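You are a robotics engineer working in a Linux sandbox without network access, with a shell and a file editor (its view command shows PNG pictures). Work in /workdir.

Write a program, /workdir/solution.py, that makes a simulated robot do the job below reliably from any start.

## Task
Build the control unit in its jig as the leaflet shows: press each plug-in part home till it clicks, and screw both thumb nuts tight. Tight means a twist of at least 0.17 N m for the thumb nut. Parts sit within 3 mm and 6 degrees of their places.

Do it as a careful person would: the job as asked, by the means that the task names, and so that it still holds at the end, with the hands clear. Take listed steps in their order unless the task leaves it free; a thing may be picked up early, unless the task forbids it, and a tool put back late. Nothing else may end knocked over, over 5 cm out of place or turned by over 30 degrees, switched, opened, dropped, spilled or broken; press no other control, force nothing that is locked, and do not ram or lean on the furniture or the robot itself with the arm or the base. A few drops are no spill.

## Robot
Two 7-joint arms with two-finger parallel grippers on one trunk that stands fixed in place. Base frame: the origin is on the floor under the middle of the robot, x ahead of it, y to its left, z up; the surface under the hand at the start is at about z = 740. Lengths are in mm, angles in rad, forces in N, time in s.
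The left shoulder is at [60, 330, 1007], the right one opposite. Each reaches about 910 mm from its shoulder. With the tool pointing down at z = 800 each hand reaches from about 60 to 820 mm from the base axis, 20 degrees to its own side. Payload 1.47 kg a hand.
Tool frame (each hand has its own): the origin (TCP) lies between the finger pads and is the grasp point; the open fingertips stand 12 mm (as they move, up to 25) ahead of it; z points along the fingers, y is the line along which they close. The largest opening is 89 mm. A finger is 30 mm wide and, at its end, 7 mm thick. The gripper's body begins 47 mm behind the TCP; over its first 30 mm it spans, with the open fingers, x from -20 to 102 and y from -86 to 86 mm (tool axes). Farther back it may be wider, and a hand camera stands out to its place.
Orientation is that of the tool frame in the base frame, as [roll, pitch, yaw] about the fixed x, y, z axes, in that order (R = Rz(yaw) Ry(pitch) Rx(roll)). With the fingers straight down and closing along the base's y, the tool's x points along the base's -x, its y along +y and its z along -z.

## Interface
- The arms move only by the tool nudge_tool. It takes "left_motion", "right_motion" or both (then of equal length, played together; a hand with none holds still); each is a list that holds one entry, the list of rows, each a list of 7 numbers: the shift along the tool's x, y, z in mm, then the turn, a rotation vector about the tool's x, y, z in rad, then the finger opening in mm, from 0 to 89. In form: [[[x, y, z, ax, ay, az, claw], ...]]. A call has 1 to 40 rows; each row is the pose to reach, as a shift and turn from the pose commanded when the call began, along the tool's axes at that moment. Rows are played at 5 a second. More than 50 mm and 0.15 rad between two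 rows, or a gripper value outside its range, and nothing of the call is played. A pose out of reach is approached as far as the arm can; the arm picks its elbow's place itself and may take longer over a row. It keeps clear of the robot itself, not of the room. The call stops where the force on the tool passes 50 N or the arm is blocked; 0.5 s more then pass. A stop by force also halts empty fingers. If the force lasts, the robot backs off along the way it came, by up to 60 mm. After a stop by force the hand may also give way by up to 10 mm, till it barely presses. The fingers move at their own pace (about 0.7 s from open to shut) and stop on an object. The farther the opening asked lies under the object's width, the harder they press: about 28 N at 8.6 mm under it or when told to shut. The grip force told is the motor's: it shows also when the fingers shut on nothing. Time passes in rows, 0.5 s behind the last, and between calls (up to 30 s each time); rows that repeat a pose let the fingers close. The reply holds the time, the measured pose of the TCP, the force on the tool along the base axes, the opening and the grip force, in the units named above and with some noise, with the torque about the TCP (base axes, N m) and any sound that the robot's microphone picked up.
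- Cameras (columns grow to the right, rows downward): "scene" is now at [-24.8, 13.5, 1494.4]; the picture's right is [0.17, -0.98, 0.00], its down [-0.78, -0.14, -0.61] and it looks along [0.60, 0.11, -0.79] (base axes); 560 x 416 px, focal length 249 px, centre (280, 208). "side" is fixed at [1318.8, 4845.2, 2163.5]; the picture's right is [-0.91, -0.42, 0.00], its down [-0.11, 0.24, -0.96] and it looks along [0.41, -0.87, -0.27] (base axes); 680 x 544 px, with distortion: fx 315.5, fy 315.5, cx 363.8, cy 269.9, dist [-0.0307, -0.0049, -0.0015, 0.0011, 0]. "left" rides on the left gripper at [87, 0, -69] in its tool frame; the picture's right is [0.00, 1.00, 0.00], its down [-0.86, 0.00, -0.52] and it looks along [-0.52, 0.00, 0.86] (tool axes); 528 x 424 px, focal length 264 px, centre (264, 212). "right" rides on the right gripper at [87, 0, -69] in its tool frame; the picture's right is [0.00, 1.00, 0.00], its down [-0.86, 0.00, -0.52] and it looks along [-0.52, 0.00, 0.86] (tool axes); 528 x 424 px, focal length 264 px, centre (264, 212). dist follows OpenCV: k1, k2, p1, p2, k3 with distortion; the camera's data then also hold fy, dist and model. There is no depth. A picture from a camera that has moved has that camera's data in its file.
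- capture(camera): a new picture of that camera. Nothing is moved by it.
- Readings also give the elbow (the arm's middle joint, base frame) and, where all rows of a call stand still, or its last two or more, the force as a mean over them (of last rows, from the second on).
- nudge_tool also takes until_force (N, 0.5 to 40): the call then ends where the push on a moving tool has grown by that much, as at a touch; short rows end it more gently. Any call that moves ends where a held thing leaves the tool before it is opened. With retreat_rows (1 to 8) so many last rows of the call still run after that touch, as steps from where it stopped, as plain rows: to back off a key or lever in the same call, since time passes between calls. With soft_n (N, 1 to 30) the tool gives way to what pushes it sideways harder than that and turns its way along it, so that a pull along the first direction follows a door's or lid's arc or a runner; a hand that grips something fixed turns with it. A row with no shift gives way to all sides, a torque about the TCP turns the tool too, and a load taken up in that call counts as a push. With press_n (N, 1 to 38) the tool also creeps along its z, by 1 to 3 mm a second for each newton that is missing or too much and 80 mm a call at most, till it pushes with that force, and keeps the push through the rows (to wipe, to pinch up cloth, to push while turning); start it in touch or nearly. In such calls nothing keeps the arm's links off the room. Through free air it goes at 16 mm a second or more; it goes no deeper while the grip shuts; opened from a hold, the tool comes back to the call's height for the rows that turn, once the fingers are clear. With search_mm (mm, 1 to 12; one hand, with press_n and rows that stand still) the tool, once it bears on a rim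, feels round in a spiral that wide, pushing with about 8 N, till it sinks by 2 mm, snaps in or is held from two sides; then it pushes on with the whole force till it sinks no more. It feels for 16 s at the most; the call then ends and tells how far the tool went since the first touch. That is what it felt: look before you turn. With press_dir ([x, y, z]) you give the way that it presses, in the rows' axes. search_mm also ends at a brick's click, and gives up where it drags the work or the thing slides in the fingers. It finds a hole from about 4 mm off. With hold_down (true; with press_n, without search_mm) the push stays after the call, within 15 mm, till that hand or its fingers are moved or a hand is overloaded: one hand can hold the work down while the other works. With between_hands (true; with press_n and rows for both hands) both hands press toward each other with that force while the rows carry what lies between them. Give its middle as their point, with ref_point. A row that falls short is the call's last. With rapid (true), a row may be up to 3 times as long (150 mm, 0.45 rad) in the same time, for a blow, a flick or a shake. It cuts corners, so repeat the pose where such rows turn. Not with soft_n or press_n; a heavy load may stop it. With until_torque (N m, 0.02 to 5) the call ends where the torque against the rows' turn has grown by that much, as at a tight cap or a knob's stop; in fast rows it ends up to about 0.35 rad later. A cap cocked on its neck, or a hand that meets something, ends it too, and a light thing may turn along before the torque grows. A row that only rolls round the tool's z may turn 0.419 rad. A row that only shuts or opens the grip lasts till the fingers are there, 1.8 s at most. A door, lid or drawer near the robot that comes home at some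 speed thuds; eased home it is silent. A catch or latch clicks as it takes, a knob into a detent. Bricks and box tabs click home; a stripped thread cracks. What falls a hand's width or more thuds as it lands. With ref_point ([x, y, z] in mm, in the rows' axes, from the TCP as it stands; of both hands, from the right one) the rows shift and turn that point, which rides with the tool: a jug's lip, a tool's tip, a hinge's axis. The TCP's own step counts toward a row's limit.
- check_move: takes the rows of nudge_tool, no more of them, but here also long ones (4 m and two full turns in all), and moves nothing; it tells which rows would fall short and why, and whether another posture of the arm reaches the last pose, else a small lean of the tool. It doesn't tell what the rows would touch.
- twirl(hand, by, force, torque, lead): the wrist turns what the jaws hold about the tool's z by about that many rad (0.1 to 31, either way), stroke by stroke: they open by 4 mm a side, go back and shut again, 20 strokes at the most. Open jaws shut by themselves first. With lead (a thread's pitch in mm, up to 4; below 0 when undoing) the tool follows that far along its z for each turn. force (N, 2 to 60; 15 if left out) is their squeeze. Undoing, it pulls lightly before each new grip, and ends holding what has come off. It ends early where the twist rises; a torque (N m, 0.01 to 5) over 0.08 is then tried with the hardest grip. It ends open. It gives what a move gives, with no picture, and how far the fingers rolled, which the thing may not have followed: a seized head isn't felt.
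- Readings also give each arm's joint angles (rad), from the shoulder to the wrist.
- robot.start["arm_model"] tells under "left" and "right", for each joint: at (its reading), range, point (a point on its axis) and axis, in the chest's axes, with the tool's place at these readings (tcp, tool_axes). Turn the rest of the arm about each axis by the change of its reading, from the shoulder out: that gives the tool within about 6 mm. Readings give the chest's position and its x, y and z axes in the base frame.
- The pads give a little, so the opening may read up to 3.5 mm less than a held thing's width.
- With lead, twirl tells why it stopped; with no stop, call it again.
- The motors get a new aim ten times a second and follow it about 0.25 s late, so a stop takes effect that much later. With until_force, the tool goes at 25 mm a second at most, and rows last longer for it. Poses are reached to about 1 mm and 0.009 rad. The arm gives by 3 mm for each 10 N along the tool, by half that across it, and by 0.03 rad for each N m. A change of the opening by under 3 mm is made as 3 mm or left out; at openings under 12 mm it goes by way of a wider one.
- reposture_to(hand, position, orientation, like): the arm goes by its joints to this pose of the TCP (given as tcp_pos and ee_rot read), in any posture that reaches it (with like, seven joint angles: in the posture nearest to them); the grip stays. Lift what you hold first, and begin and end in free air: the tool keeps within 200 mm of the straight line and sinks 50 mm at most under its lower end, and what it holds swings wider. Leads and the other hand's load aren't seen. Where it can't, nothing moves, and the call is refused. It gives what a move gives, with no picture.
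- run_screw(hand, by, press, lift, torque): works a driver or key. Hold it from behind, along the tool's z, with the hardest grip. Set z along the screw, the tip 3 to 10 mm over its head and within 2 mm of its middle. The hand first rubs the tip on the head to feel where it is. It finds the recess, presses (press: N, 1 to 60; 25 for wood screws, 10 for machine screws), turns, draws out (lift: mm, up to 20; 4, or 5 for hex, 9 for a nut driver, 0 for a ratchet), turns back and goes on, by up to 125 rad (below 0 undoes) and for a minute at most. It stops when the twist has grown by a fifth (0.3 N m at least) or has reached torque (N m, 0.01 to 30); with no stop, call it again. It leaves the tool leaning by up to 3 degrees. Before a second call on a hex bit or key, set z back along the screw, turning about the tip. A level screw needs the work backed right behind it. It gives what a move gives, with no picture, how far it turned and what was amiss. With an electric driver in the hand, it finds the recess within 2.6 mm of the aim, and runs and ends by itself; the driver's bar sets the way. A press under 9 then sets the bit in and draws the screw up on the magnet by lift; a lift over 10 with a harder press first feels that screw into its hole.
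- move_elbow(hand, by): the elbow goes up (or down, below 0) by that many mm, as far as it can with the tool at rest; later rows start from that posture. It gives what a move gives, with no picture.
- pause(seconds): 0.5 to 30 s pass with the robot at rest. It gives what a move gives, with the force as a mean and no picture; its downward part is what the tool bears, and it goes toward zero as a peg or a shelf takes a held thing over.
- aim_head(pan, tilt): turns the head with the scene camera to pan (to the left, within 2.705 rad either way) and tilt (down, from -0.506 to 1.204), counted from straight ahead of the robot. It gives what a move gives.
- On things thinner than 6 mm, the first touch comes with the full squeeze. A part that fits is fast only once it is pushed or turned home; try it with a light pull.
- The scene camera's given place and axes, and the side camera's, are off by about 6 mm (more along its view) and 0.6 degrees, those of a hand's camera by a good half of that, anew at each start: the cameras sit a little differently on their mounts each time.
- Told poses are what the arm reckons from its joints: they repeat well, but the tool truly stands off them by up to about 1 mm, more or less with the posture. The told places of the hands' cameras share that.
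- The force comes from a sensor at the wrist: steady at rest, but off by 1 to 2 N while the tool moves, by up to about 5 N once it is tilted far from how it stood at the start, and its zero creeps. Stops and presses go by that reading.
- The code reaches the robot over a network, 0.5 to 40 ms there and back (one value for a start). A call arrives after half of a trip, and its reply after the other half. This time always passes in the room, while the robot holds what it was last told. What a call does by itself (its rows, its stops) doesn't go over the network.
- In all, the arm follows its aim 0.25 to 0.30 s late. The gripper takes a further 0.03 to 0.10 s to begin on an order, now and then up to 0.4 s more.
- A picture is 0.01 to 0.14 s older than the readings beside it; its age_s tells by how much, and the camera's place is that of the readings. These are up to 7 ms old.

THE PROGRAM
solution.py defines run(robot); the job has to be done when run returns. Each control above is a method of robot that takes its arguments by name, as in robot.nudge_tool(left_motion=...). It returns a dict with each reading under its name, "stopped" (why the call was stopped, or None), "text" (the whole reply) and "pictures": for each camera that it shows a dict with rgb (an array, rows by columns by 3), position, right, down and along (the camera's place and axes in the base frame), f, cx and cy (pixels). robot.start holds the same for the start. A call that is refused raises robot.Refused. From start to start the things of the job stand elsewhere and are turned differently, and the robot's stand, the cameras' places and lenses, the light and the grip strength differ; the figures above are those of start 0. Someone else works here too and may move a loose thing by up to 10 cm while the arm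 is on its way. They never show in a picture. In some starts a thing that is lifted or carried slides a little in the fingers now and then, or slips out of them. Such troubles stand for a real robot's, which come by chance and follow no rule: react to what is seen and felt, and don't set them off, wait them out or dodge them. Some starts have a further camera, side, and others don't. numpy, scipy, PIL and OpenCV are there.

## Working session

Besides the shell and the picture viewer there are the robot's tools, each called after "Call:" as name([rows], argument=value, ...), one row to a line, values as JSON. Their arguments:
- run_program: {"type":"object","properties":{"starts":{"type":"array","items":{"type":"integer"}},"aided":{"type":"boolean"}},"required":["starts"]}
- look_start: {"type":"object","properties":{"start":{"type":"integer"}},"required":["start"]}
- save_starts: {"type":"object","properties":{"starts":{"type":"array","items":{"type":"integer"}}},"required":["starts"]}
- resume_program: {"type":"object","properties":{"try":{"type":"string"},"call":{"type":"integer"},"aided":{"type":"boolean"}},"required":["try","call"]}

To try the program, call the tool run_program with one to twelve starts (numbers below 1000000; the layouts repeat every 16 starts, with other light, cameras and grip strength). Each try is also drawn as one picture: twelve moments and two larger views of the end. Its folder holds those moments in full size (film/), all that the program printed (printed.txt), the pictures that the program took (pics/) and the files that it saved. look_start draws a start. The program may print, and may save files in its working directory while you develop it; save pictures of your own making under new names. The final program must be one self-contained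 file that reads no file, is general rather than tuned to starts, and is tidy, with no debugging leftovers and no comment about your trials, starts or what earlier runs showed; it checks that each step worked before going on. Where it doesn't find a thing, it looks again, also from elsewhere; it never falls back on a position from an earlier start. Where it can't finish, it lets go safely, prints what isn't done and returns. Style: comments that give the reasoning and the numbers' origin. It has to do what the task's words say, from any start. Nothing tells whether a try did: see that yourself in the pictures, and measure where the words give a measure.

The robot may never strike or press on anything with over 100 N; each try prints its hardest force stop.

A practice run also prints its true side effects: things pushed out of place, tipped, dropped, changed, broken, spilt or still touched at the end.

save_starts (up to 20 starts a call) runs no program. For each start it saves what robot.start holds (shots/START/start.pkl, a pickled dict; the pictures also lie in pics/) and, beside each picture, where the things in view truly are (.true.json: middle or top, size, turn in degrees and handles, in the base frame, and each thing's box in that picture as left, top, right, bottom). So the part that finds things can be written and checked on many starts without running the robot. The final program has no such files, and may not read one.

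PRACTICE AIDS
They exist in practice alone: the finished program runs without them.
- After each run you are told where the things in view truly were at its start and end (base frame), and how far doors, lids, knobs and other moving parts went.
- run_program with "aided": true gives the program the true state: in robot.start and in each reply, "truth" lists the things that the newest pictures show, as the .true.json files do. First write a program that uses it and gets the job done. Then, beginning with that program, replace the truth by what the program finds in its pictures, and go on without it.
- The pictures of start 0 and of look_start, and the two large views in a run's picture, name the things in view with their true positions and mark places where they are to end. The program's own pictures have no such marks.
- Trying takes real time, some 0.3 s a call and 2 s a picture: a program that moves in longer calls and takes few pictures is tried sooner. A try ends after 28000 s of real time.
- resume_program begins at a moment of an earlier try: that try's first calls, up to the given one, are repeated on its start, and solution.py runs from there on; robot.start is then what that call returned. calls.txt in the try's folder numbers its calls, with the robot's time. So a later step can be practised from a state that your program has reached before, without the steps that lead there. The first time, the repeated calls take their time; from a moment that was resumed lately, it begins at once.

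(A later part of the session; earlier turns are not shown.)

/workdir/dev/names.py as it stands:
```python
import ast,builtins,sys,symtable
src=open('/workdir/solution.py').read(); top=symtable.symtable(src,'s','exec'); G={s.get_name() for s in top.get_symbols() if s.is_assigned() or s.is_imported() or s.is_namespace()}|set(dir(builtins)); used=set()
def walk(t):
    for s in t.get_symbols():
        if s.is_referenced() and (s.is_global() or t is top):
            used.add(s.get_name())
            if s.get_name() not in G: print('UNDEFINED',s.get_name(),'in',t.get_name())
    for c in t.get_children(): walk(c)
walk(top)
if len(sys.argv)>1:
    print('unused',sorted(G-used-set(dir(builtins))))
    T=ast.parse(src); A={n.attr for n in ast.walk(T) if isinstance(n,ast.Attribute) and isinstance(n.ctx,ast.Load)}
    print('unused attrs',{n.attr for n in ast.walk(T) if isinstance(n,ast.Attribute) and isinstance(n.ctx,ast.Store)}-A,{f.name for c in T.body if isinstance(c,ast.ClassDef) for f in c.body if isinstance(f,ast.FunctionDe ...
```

```bash
cd /workdir; ls; wc -l src/*.py; cat dev/final.sh; cat dev/build.sh
```

```text
dev
keep
old
pics
runs
shots
solution.py
src
start0
v
    10 src/00_head.py
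   166 src/10_geom.py
   184 src/20_models.py
   225 src/30_vision.py
   363 src/35_find.py
   199 src/40_bench.py
   406 src/50_arm.py
   119 src/60_grasp.py
   592 src/70_job.py
  2264 total
#!/bin/bash
# final build: no note() lines
cd /workdir; cat src/*.py | grep -v '^\s*note(' > solution.py; python -c "import solution"; grep -n 'note(' solution.py; awk 'length>110{print FILENAME": "FNR": "length}' solution.py; wc -l solution.py
#!/bin/bash
# usage: dev/build.sh [tail]
cd /workdir; cat src/*.py ${1:+dev/tail_$1.py} > solution.py; python -c "import solution"
python dev/names.py
```

```bash
cd /workdir; cat src/70_job.py
```

```text
# ---------------------------------------------------------------------------
# The job.
# ---------------------------------------------------------------------------
class Step:
    """A part's place on the jig or the board, and how far it slides to get there."""

    def __init__(self, kind, base, xy, height, travel):
        self.kind, self.base, self.place, self.travel = kind, base, pose([*xy, height]), travel
        self.laid = kind not in PLUGS + [NUT]
        # The height under which it has found its way in. A nut or a link slides a good way
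        # freely, the other plugs meet their contacts at once, and the nest's rim is 3 mm high.
        self.entry = 2.4 if self.laid else travel - {NUT: 2, LINK: 3}.get(kind, 0.5)


# Viewpoints change from one look to the next, so that glare or a blind spot doesn't recur.
SHIFTS = (0, -30, 30, -15, 15)                    # of a scan of the mat
ASKEW = (0.5, -0.5, 0.8, -0.3, 0.3, -0.8)         # rad, of two close views from a part's axis
NUT_TORQUE = 0.25                                 # N m: well over the 0.17 that is asked
NUT_PITCH = 0.8                                   # an M5 thread
BOARD_TOP, COVER_TOP = POST_TOP + 2.2, CASE_RIM + 41.2
STEPS = (
    [Step(COPPER, JIG, (0, 0), CASE_FLOOR + 8, 3),
     Step(POWER_BOARD, JIG, (0, 0), POST_TOP, STUD_TOP - POST_TOP),
     Step(MODULE, BOARD, MODULE_SOCKET, 37.1, 6.8)]
    + [Step(CAPACITOR, BOARD, xy, 34.2, 8) for xy in CAPACITOR_SOCKETS]
    + [Step(RELAYS[index == 1], BOARD, xy, 38.2, 9.7) for index, xy in enumerate(RELAY_SOCKETS)]
    + [Step(kind, BOARD, xy, 22.5, 6.6) for kind, xy in zip(FUSES, FUSE_SOCKETS)]
    + [Step(LINK, BOARD, xy, 25, 9) for xy in LINK_SOCKETS]
    + [Step(SPACER, JIG, xy, BOARD_TOP + 42, STUD_TOP - BOARD_TOP) for xy in STUDS]
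    + [Step(UNIT_COVER, JIG, (0, 0), CASE_RIM, 11)]
    + [Step(NUT, JIG, xy, COVER_TOP + 14, STUD_TOP - COVER_TOP) for xy in STUDS])


def squared(kind, grip):
    """The pose in the tool frame that a part takes as the pads shut on it."""
    middle, R = at(grip, kind.top - Z * kind.body[2] / 2), grip[:3, :3]
    across = max(np.r_[R.T, -R.T], key=lambda axis: axis[1])
    if kind.round and abs(R[1, 2]) < 0.7:
        across = unit(Y - R[1, 2] * R[:, 2])
    return pose(-middle[1] * Y) @ about(middle, align(across, Y)) @ grip


def must_tip(kind, T):
    """Whether a part stands so that neither hand could get at its top."""
    upright = abs(T[2, 2]) if kind.two_way else T[2, 2]
    return upright < (0.7 if kind in (NUT, COPPER) else -0.7)      # those two are too flat to hand over


def laid_down(kind, tool, grip, tipped):
    """The pose at the origin in which to let go of a part that the tool holds: flat, after a
    quarter turn if it is to be tipped, and as low as the fingers allow."""
    if abs(grip[2, :3]).max() > 0.98:             # held square: the hand can point straight down
        tool = pose(R=down(0))
    if tipped:
        tool = min((tool @ spin(side * np.pi / 2 * Y) for side in SIDES), key=lambda T: T[2, 2])
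    T, width = settled(kind, tool @ grip, 0), kind.width(grip)
    lowest = at(T @ inv(grip), sweep(width, width + 14).points)[:, 2].min()
    return pose(-at(T, kind.shape.middle) * [1, 1, 0] + max(-lowest, 0) * Z) @ T


def can_tip(grasp):
    """To tip a part by a quarter turn, the hand has to lean about half of that the other
    way first, so that it ends clear of the table."""
    grip = squared(grasp.kind, grasp.grip)
    tool = pose(1 * Z) @ laid_down(grasp.kind, grasp.tool, grip, True) @ inv(grip)
    width, bare = grasp.kind.width(grip), Room(np.zeros((0, 3)), 0)
    better = not must_tip(grasp.kind, tool @ grip) or (tool @ grip - grasp.T)[2, 2] > 0.5
    return better and tool[2, 2] < -0.45 and hand_fits(bare, tool, width, width + 14)


class Job:
    def __init__(self, robot):
        self.bench, readings = Bench(), dict(robot.start)
        self.left, self.right = (Arm(robot, name, readings, self.bench) for name in ("left", "right"))
        self.left.other, self.right.other = self.right, self.left
        self.arms = self.left, self.right
        self.done = 0                             # how many of the steps
        self.stores = []                          # where the large parts lay: there is room for them
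        self.offsets = []                         # how the arms' reckonings differed at each hand-over
        self.shifts, self.askew = itertools.cycle(SHIFTS), itertools.cycle(ASKEW)
        self.tried, self.awkward = [], []         # in this step: grasps made, parts out of reach
        self.searches = 0                         # and looks over all of the mat
        self.corrected = None                     # a part just seen better than from above

    # -- Looking -------------------------------------------------------------

    def scan(self, arm, shift):
        """Overlapping views of this arm's part of the mat."""
        rows = (560, 330, 110) if arm is self.left else (-60, -280)
        return [arm.look_down((x + shift, y + shift), 290) for row, y in enumerate(rows)
                for x in (400, 565, 730)[::1 - 2 * (row % 2)]]

    def survey(self):
        """Calibrate both cameras and find everything on the mat."""
        bench, shift = self.bench, next(self.shifts)
        views = {arm: arm.calibrate(self.scan(arm, shift)) for arm in (self.right, self.left)}
        bench.find_mat(views[self.left] + views[self.right])
        eye = np.array([640.0 + shift, 150, 1150])
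        R = down(heading(eye - self.left.chain.shoulder), 0.8)
        self.left.go(pose(eye - R @ CAMERA[:3, 3], R))
        far = [view for own in views.values() for view in own if view.T[0, 3] > 650]
        bench.settle(LEAFLET, find_leaflet(far + [self.left.look()], Plan(*BEHIND_WORK, 6), bench.table))
        for shape in (JIG, TRAY, BOARD, COVER):
            bench.seek(shape, views[self.right if shape is TRAY else self.left], MAT_AREA)
        if len(bench.large) < 5:
            raise Trouble("the jig, the tray, the board, the cover or the leaflet wasn't found")
        for arm, shape in ((self.left, JIG), (self.right, TRAY)):
            bench.large[shape], views[arm] = arm.square_up(shape, bench.large[shape], views[arm])
        bench.take_stock(list(views.values()), Plan(*WORK_AREA, 2))
        self.stores = [bench.large[shape][:3, 3] for shape in (BOARD, COVER)]

    def search_mat(self):
        """Look over all of the mat again, and into the unit."""
        self.searches += 1
        if self.searches > 12:
            raise Failure(f"no {STEPS[self.done].kind.name} was found")
        shift, across = next(self.shifts), towards(2 * next(self.askew))
        unit_views = [self.left.look_down(self.bench.large[JIG][:3, 3] + side * 60 * across, 250)
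                      for side in SIDES]
        views = [unit_views + self.scan(self.left, shift), self.scan(self.right, shift)]
        self.bench.seek(TRAY, views[1], MAT_AREA)
        for step in STEPS[self.done:]:
            if step.kind.large:
                self.bench.seek(step.kind.shape, views[0], MAT_AREA)
        self.bench.take_stock(views, Plan(*WORK_AREA, 2))

    def examine(self, part):
        """Look closely at where a part is thought to be, from over both its ends, with the
        hand that is likely to take it. Returns the part as it is seen there, or None."""
        bench, xy, along = self.bench, part.middle[:2], part.T[:3, 2]
        choice = self.direct_grasp(part.kind, part.T, bench.room())
        arm = choice[0] if choice else min(self.arms, key=lambda arm: norm(part.middle - arm.chain.shoulder))
        if abs(along[2]) > 0.7:
            along = np.cross(Z, part.middle - arm.chain.shoulder)
        along = unit(along @ turn(next(self.askew) * Z) * [1, 1, 0])[:2]
        views = [arm.look_down(xy + side * 75 * along, 190) for side in SIDES]
        bench.follow_tray(xy, views)
        for reach in (30, 110):                   # someone may have moved it by 10 cm
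            bench.take_stock([views], Plan(xy - reach - 40, xy + reach + 40, 2))
            for again in bench.known(part.kind):
                if norm(again.middle[:2] - xy) < reach:
                    return again if reach == 30 else None
        return None

    def off_place(self, T):
        """A pose as seen from the place of the present step."""
        step = STEPS[self.done]
        return inv(self.bench.large[step.base] @ step.place) @ T

    def in_place(self, T):
        """Whether a part stands squarely in this step's place, though it may not be home."""
        step, off = STEPS[self.done], self.off_place(T)
        square = 1 if step.kind.round else off[0, 0] if step.kind.large else abs(off[0, 0])
        return norm(off[:2, 3]) < 4.5 and off[2, 3] < step.travel - 1 and min(off[2, 2], square) > 0.995

    def locate(self, kind):
        for _ in range(6):
            if not self.bench.known(kind):
                self.search_mat()
            # Of like parts, one that lies in the place comes first, one that has given trouble last.
            for part in sorted(self.bench.known(kind), key=lambda part: (
                    norm(self.off_place(part.T)[:2, 3]) > 30, self.troubles(part.middle)))[:1]:
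                part = self.examine(part)
                if part:
                    return part
        raise Trouble(f"no {kind.name} was found")

    def locate_large(self, kind):
        bench, arm, shape = self.bench, self.left, kind.shape
        for _ in range(3):
            place = bench.large[shape][:3, 3]
            across = unit(np.cross(Z, place - arm.chain.shoulder))
            views = [arm.look_down(place + side * 70 * across, 270) for side in SIDES]
            if not bench.seek(shape, views, (place - 260, place + 260)):
                self.search_mat()
            elif norm(bench.large[shape][:3, 3] - place) < 40:
                return Part(kind, bench.large[shape])
        raise Trouble(f"the {kind.name} wasn't found")

    # -- Getting a part into the left hand -------------------------------------

    def seat(self, step, grip, room):
        """Of the part's like poses in its place, the one that leaves the hand most room.
        Returns how it is turned, and the opening at which to let go."""
        kind = step.kind
        width = kind.width(grip)
        yaws = np.radians([0] if kind.large else range(0, 360, 30 if kind.round else 180))
        place = self.bench.large[step.base] @ step.place
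        outward = place[:3, 3] - self.left.chain.shoulder
        tools = sorted(((place @ spin(yaw * Z) @ inv(grip), yaw) for yaw in yaws),
                       key=lambda option: -option[0][:3, 0] @ outward)
        for margin, play, (tool, yaw) in itertools.product((3.5, 2, 0.4), (4, 2), tools):
            if (hand_fits(room, tool, width, min(width + 2 * play, 89), margin) and self.left.reaches(tool)
                    and self.left.reaches(pose((step.travel + 50) * Z) @ tool)):
                return spin(yaw * Z), np.clip(width + 2 * min(play, 3), 13, 89)
        return None

    def troubles(self, place):
        """How often a part at this place has defied the hands."""
        grasps = sum(norm(tool[:2, 3] - place[:2]) < 35 for tool in self.tried)
        return grasps // 2 + sum(norm(other - place) < 20 for other in self.awkward)

    def fresh(self, grasp):
        """A grasp that has failed twice isn't tried again."""
        return sum(np.less(apart(grasp.tool, tool), (12, 0.2)).all() for tool in self.tried) < 2

    def direct_grasp(self, kind, T, room):
        """An arm and a grasp that lead to the part's place without setting it down."""
        # A part that lies at its place already won't be in the way there once it is taken.
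        later = self.bench.room(without=T) if norm(self.off_place(T)[:2, 3]) < 120 else room
        grasp = plan_grasp(self.left, kind, T, TOP, room, lambda grasp:
                           self.fresh(grasp) and self.seat(STEPS[self.done], grasp.grip, later))
        if grasp:
            return self.left, grasp
        grasp = not kind.large and plan_grasp(self.right, kind, T, SIDE, room, self.fresh)
        return (self.right, grasp) if grasp else None

    def moving_grasp(self, kind, T, room):
        """An arm and a grasp to move the part with."""
        def suits(grasp):
            return self.fresh(grasp) and (not must_tip(kind, T) or can_tip(grasp))

        # The hand that is to take it next can surely set it down within its own reach.
        left_next = kind in (NUT, COPPER) or abs(T[2, 2]) > 0.7
        handicaps = np.multiply((0, 2.5) if left_next else (1, 0), 1 + 2 * len(self.tried))
        for accept in (suits, self.fresh):        # where it can't be tipped, it is only moved
            grasps = [plan_grasp(arm, kind, T, ANY, room, accept) for arm in self.arms]
            if any(grasps):
                best = np.argmin(np.add([grasp.cost if grasp else np.inf for grasp in grasps], handicaps))
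                return self.arms[best], grasps[best]
        return None

    def close_in(self, arm, grasp):
        """See once more where the part is, then take it. Returns how far off it was."""
        kind, giver = grasp.kind, arm.other if arm.other.load else None
        overlap = tip(grasp.width) - at(grasp.grip, kind.shape.points)[:, 2].min()
        views = arm.approach(grasp.tool @ pose(-min(overlap + 7, 30) * Z), grasp.opening, not giver)
        views = [view.behind(giver.bodies() if giver else []).moved(inv(grasp.tool)) for view in views]
        # Turning a standing cylinder changes nothing, so noise mustn't turn the hand.
        turning = 1e-4 if kind.round and abs(grasp.grip[2, 2]) > 0.7 else 0.05
        flat = giver and kind is LINK             # with its legs hidden, its distance hardly shows
        slack = (3, 3, 0.5 if flat else 3, 0.003, 0.003, turning)
        seen = Sighting(kind, grasp.grip, views, slack, (8, 5, 3, 2, 1.5))
        if flat:                                  # if it is aside, it has sagged, and so is farther too
            downward = -grasp.tool[2, :3]
            sag = max((seen.T - grasp.grip)[1, 3] / downward[1], 0)
            seen = Sighting(kind, pose(sag * downward) @ grasp.grip, views, slack)
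        seen = Sighting(kind, seen.T, views[1:], NO_SLACK, (1.5,))
        moved = seen.middle - at(grasp.grip, kind.shape.middle)
        note("take", kind.name, arm.name, "cost", grasp.cost, "rating", seen.rating, "moved", moved, rotvec(seen.T @ inv(grasp.grip)), show=(views, [(kind.shape, seen.T)]))
        if not seen.present or norm(moved) > 6:
            raise Trouble(f"the {kind.name} is no longer where it was")
        truly = oriented(kind, seen.T, views)
        if truly is not seen.T:
            if giver:
                giver.grip = giver.grip @ inv(seen.T) @ truly
            else:
                self.bench.forget(min(self.bench.known(kind), key=lambda part: apart(part.T, grasp.T)[0]))
                self.corrected = Part(kind, grasp.tool @ truly)
                self.bench.remember(self.corrected)
< truncated lines 263-296 >
...kind is NUT else (20,):
            stuck = arm.feel(pose(rise * Z) @ start, 15, 0)
            arm.check_load()
            note("lifted", rise, arm.reading("contact_force") - arm.idle)
            if stuck or norm(arm.reading("contact_force") - arm.idle) > most:
                arm.feel(start, 6, 0)
                arm.release(grasp.opening)
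                self.bench.remember(part)
                raise Trouble(f"the {part.kind.name} doesn't come free")

    def resting_place(self, arm, tipped):
        """A free place to set the arm's load down, if possible one with a direct grasp."""
        kind, room, width = arm.load, self.bench.room(), arm.load.width(arm.grip)
        T = laid_down(kind, arm.tool, arm.grip, tipped)
        shoulders = np.array([arm.chain.shoulder, self.arms[int(abs(T[2, 2]) < 0.7)].chain.shoulder])
        places = self.stores if kind.large else self.bench.free_places()
        tried, fallback = [], None
        for place in sorted(places, key=lambda place: abs(norm(shoulders - place) - EASY_REACH).max()):
            if len(tried) < 14 and all(norm(place - other) > 20 for other in tried):
                tried.append(place)
                # Best with its top toward the right shoulder: that hand's wrist then stays unturned.
                first = heading(shoulders[1] - place) - heading(T[:3, 2] - 0.01 * (T @ inv(arm.grip))[:3, 0])
                for yaw in first + np.radians(sorted(range(-150, 180, 30), key=abs)):
                    rest = pose(place, turn(yaw * Z)) @ T
                    tool = pose(1 * Z) @ rest @ inv(arm.grip)
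                    if (hand_fits(room, tool, width, width + 14) and arm.reaches(tool)
                            and arm.reaches(pose(30 * Z) @ tool)
                            and room.clearance(kind.shape, pose(2 * Z) @ rest, 2) > 1):
                        fallback = rest if fallback is None else fallback
                        choice = self.direct_grasp(kind, settled(kind, rest, place[2]), room)
                        if choice and choice[1].opening - choice[1].width > 13:
                            return rest
        if fallback is None and not tipped:
            raise Trouble(f"there is no room to set the {kind.name} down")
        return self.resting_place(arm, False) if fallback is None else fallback

    def set_down(self, arm):
        kind, rest = arm.load, self.resting_place(arm, must_tip(arm.load, arm.tool @ arm.grip))
        note("set down", kind.name, rest[:3, 3])
        tool = rest @ inv(arm.grip)
        arm.go(pose(20 * Z) @ tool)
        arm.feel(pose(-1.5 * Z) @ tool, 3, 6)
        part = Part(kind, arm.tool @ arm.grip)
        arm.release(arm.gap + 14)
        self.bench.remember(part)
        arm.back_off(35)

    def hand_over(self):
        """The hands meet at a right angle low over the tray, each leaning by half of it."""
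        giver, taker, kind = self.right, self.left, self.right.load
        offer = pose(self.bench.large[TRAY][:3, 3], frame(-Y - Z, Y - Z)) @ pose(-giver.grip[:3, 3])
        offers = [pose(height * Z) @ offer for height in (80, 95, 110, 125)]
        giver.go(next((offer for offer in offers if giver.clear([offer], 15)), offers[-1]))
        offset = np.median(self.offsets or [0 * Z], 0)
        T = pose(offset) @ giver.tool @ giver.grip
        R = frame(X, -T[:3, 2])
        width = kind.width(squared(kind, inv(pose(R=R)) @ T))
        tool = pose(T[:3, 3], R) @ pose((kind.bite - tip(width)) * Z)
        taker.go(tool @ pose([-50, 0, -110]), width + 14, alone=False)
        self.offsets.append(offset + self.close_in(taker, Grasp(kind, T, TOP, tool, width, 7, 0)))
        giver.release(giver.gap + 14)
        giver.back_off(80, 120)
        taker.check_load()

    def fetch(self, kind):
        for _ in range(4):
            part = self.corrected or (self.locate_large if kind.large else self.locate)(kind)
            self.corrected, room = None, self.bench.room()
            choice = self.direct_grasp(kind, part.T, room) or self.moving_grasp(kind, part.T, room)
            if not choice:
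                self.awkward.append(part.middle)
                raise Trouble(f"no hand can get at the {kind.name}")
            arm, grasp = choice
            self.pick(arm, part, grasp)
            if grasp.use == SIDE:
                self.hand_over()
            if grasp.use != ANY:
                return
            self.set_down(arm)
        raise Trouble(f"the {kind.name} doesn't come to lie well")

    # -- Fitting ---------------------------------------------------------------

    def refit(self, shape, views, reaches=(6, 4, 2, 1.5)):
        """The pose of the jig, or of the board, which has some play on the studs."""
        arm, bench = self.left, self.bench
        hiding = bench.fitted + [(other, bench.large[other]) for other in (BOARD, COVER)
                                 if other is not shape and other in bench.large]
        views = [view.behind(hiding + ([(arm.load.shape, view.T @ inv(arm.mount) @ arm.grip)]
                                       if arm.load else [])) for view in views]
        slack = (0.3, 0.3, 0.3, 1e-4, 1e-4, 1e-3) if shape is JIG else (1, 1, 0.3, 3e-4, 3e-4, 0.02)
        fit = Fit(shape, bench.large[shape], views, slack, reaches, 4, True)
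        note("refit", fit.support, (fit.T - bench.large[shape])[:3, 3], rotvec(fit.T @ inv(bench.large[shape])))
        if fit.support > 0.15:
            bench.large[shape] = fit.T
        return bench.large[shape]

    def line_up(self, step):
        """Hold the part over its place and see both together, so that what is amiss with
        the arm's own pose drops out. Returns the part's pose on its base, and the opening."""
        arm, bench = self.left, self.bench
        seat = self.seat(step, arm.grip @ pose(-2 * Z), bench.room())
        if not seat:
            self.set_down(arm)
            raise Trouble("it can't be fitted as it is held")
        place, hover = step.place @ seat[0], step.travel + (25 if step.kind.large else 12)
        views = arm.approach(pose(hover * Z) @ bench.large[step.base] @ place @ inv(arm.grip))
        arm.check_load()
        arm.regard(views)
        self.refit(step.base, views)
        note("base", show=(views[1:], [(step.kind.shape, arm.tool @ arm.grip), (step.base, bench.large[step.base])]))
        return place, seat[1]

    def lower(self, step, home):
        """Let the held part down as far as it goes freely, feeling for the way in if need be."""
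        arm, kind = self.left, step.kind
        tool = home @ inv(arm.grip)
        arm.line(pose((step.travel + 4) * Z) @ tool, speed=40)
        if not arm.feel(pose((step.travel - 4) * Z) @ tool, 5, 8) and step.travel > 4:
            arm.feel(pose(-1 * Z) @ tool, 8)
        note("lowered", arm.tool[:3, 3] - tool[:3, 3])
        arm.check_load()
        # A plug that stops well under its contacts isn't held as it seemed, and may be on the rim.
        astray = kind in (MODULE, *RELAYS, *FUSES) and not arm.clicked and self.height(home) < step.entry - 3
        if self.height(home) > step.entry or astray:
            arm.search(4 if astray else 2 if kind in PLUGS else 3)
            if step.laid:
                arm.feel(pose(-(self.height(home) + 1) * Z) @ arm.goal, 8)
            note("searched", (self.left.tool @ self.left.grip - home)[:3, 3])
            if self.height(home) > step.entry:
                raise Trouble("it doesn't find its way in")
        if kind in PLUGS and kind is not LINK and not arm.clicked and self.height(home) < 1:
            if kind is CAPACITOR:                 # it goes in freely when it is upside down
                arm.grip = reversed_ends(kind, arm.grip)
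            raise Trouble("no contact took it")

    def height(self, home):
        """How far the held part is above its place."""
        return (self.left.tool @ self.left.grip - home)[2, 3]

    def let_go(self, opening):
        arm = self.left
        arm.release(opening)
        arm.line(pose(25 * Z) @ arm.goal, pose(25 * Z) @ arm.goal, speed=70)

    def touch_top(self, step, home):
        """Set the shut fingertips on the part; returns how far it stands above its place."""
        arm = self.left
        touch = pose(home[:3, 3] + tip(0) * Z, arm.goal)
        arm.line(pose((step.travel + 5) * Z) @ touch, speed=40, claw=0)
        return arm.feel(pose(-9 * Z) @ touch, 4, 18) - 9      # the arm yields 3 mm before it feels

    def plug_in(self, step, home, opening):
        """Press a part till it clicks. The grip holds to 25 N or more; a part that slides in
        it is pressed home with the fingertips. It isn't pulled back out of its
        contacts: the board, which lies loose, would come along."""
        arm = self.left
        if not arm.clicked:
            arm.press()
        note("pressed", self.height(home), arm.clicked)
        self.let_go(opening)
        if not arm.clicked:
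            if self.touch_top(step, home) > -4:
                arm.press()
            self.let_go(opening)
        return arm.clicked

    def lay_in(self, step, home, opening):
        """Let go of a part and see that it stays. The nest holds to 1 mm, the studs to 2,
        and the picture may err by 2 more."""
        self.let_go(opening)
        views = [self.left.look(HAND_SHADE)]
        seen = Sighting(step.kind, home, views, (2, 2, 0.02, 1e-4, 1e-4, 0.05), (9, 6, 4, 2, 1.5), True)
        note("after", step.kind.name, seen.rating, (seen.T - home)[:3, 3], show=(views, [(step.kind.shape, home)]))
        return seen.present and apart(seen.T, home)[0] < (3 if step.kind is COPPER else 4.5)

    def twirl(self, tool, by):
        """Turn the nut from this pose of the tool. Returns whether the torque was met at once."""
        arm = self.left
        arm.line(pose(3 * Z) @ tool, tool, tool, speed=20)
        reply = arm.call("twirl", hand=arm.name, by=by, force=20, lead=np.copysign(NUT_PITCH, by),
                         torque=NUT_TORQUE * (1 if by > 0 else 1.5))
        arm.aim = arm.told
        note("twirled", (arm.tool - tool)[:3, 3], reply["fingers rolled"], reply["stopped"], reply.get("heard"))
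        return "torque" in str(reply["stopped"]) and abs(reply["fingers rolled"]) < 1.5

    def screw_on(self, step, home, opening):
        """A nut slips 3 mm onto its stud and then takes about six turns. It is tight once
        a fresh grip, too, meets the torque at once, and it is felt to be down on the cover."""
        arm = self.left
        arm.release(opening + 5)
        # The wrist turns about the stud, with the fingertips 6 mm over the cover.
        tool = pose(home[:3, 3] + (tip(opening) + 6 - NUT.height) * Z, frame(arm.goal[:3, 0], -Z))
        for _ in range(6):
            tight = self.twirl(tool, 31)
            if tight or arm.gap < NUT.body[0] - 4:
                break
        self.let_go(opening + 7)
        height = self.touch_top(step, home)
        note("nut height", height)
        self.let_go(opening + 7)
        if tight and height > 2.8:                # cocked at the thread's start, 4.6 mm up
            arm.line(pose(25 * Z) @ tool)
            self.twirl(tool, -6)
            self.let_go(opening + 7)
        return tight and abs(height) <= 2.8

    def fit(self, step):
        """Put the held part in its place, and make sure that it is home."""
        arm, kind, bench = self.left, step.kind, self.bench
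        arm.clicked, held = False, arm.tool @ arm.grip
        if self.in_place(held):
            place, opening = step.place, np.clip(arm.gap + 6, 13, 89)
        else:
            place, opening = self.line_up(step)
            self.lower(step, bench.large[step.base] @ place)
        home = bench.large[step.base] @ place
        finish = self.lay_in if step.laid else self.screw_on if kind is NUT else self.plug_in
        if not finish(step, home, opening):
            bench.remember(Part(kind, home))
            raise Trouble("it isn't home")
        if kind.large:
            bench.large[kind.shape] = home
        else:
            bench.fitted.append((kind.shape, home))

    # -- Carrying on after trouble ---------------------------------------------

    def recover(self, keep):
        """Draw the hands back, and set down what they hold unless it is to be kept."""
        for arm in self.arms:
            if arm.load and arm.empty():
                T = arm.tool @ arm.grip
                floor = self.bench.floors(T[:2, 3]).max()
                self.bench.remember(Part(arm.load, settled(arm.load, T, floor), SURE_RATING))
                arm.load = None
            if apart(arm.tool, arm.other.tool)[0] < 110 or not arm.clear([arm.tool], 12):
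                arm.feel(arm.goal @ pose(-60 * Z), 20, 0)
        for arm in self.arms:
            if arm.load and not (keep and arm is self.left and arm.grip[2, 2] < -0.6):
                self.set_down(arm)

    def do(self, step):
        self.tried, self.awkward, self.searches = [], [], 0
        self.left.knocks = self.right.knocks = 0
        for attempt in range(14):
            if self.left.knocks + self.right.knocks > 2:
                raise Failure("the arms keep meeting something that wasn't seen")
            try:
                if attempt:
                    self.recover(keep=attempt % 3 > 0)
                if not self.left.load:
                    self.fetch(step.kind)
                return self.fit(step)
            except Trouble as trouble:
                print(f"{step.kind.name}: {trouble}")
        raise Failure(f"the {step.kind.name} couldn't be fitted")

    def work(self):
        for _ in SHIFTS:
            try:
                self.survey()
                break
            except Trouble as trouble:
                print(f"survey: {trouble}")
        else:
            raise Failure("the things of the job weren't found")
        # The leaflet's steps are numbered, so one that fails ends the job.
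        for step in STEPS:
            self.do(step)
            self.done += 1

    def stand_clear(self):
        """Set down whatever is still held, if need be right where it is, and take both hands away."""
        def unload(arm):
            if arm.load:
                arm.feel(pose(-150 * Z) @ arm.goal, 3)
                arm.release(arm.gap + 14)
                arm.feel(pose(30 * Z) @ arm.goal, 20, 0)
            arm.park()

        for action, argument in ((self.recover, False), (unload, self.left), (unload, self.right)):
            try:
                action(argument)
            except Trouble as trouble:
                print(f"standing clear: {trouble}")


def run(robot):
    job = Job(robot)
    try:
        job.work()
        print("The control unit is built.")
    except Exception as trouble:                  # whatever it is, the hands must end safe
        print(f"Stopped: {trouble}.")
        print("Not fitted:", ", ".join(step.kind.name for step in STEPS[job.done:]))
    job.stand_clear()
```

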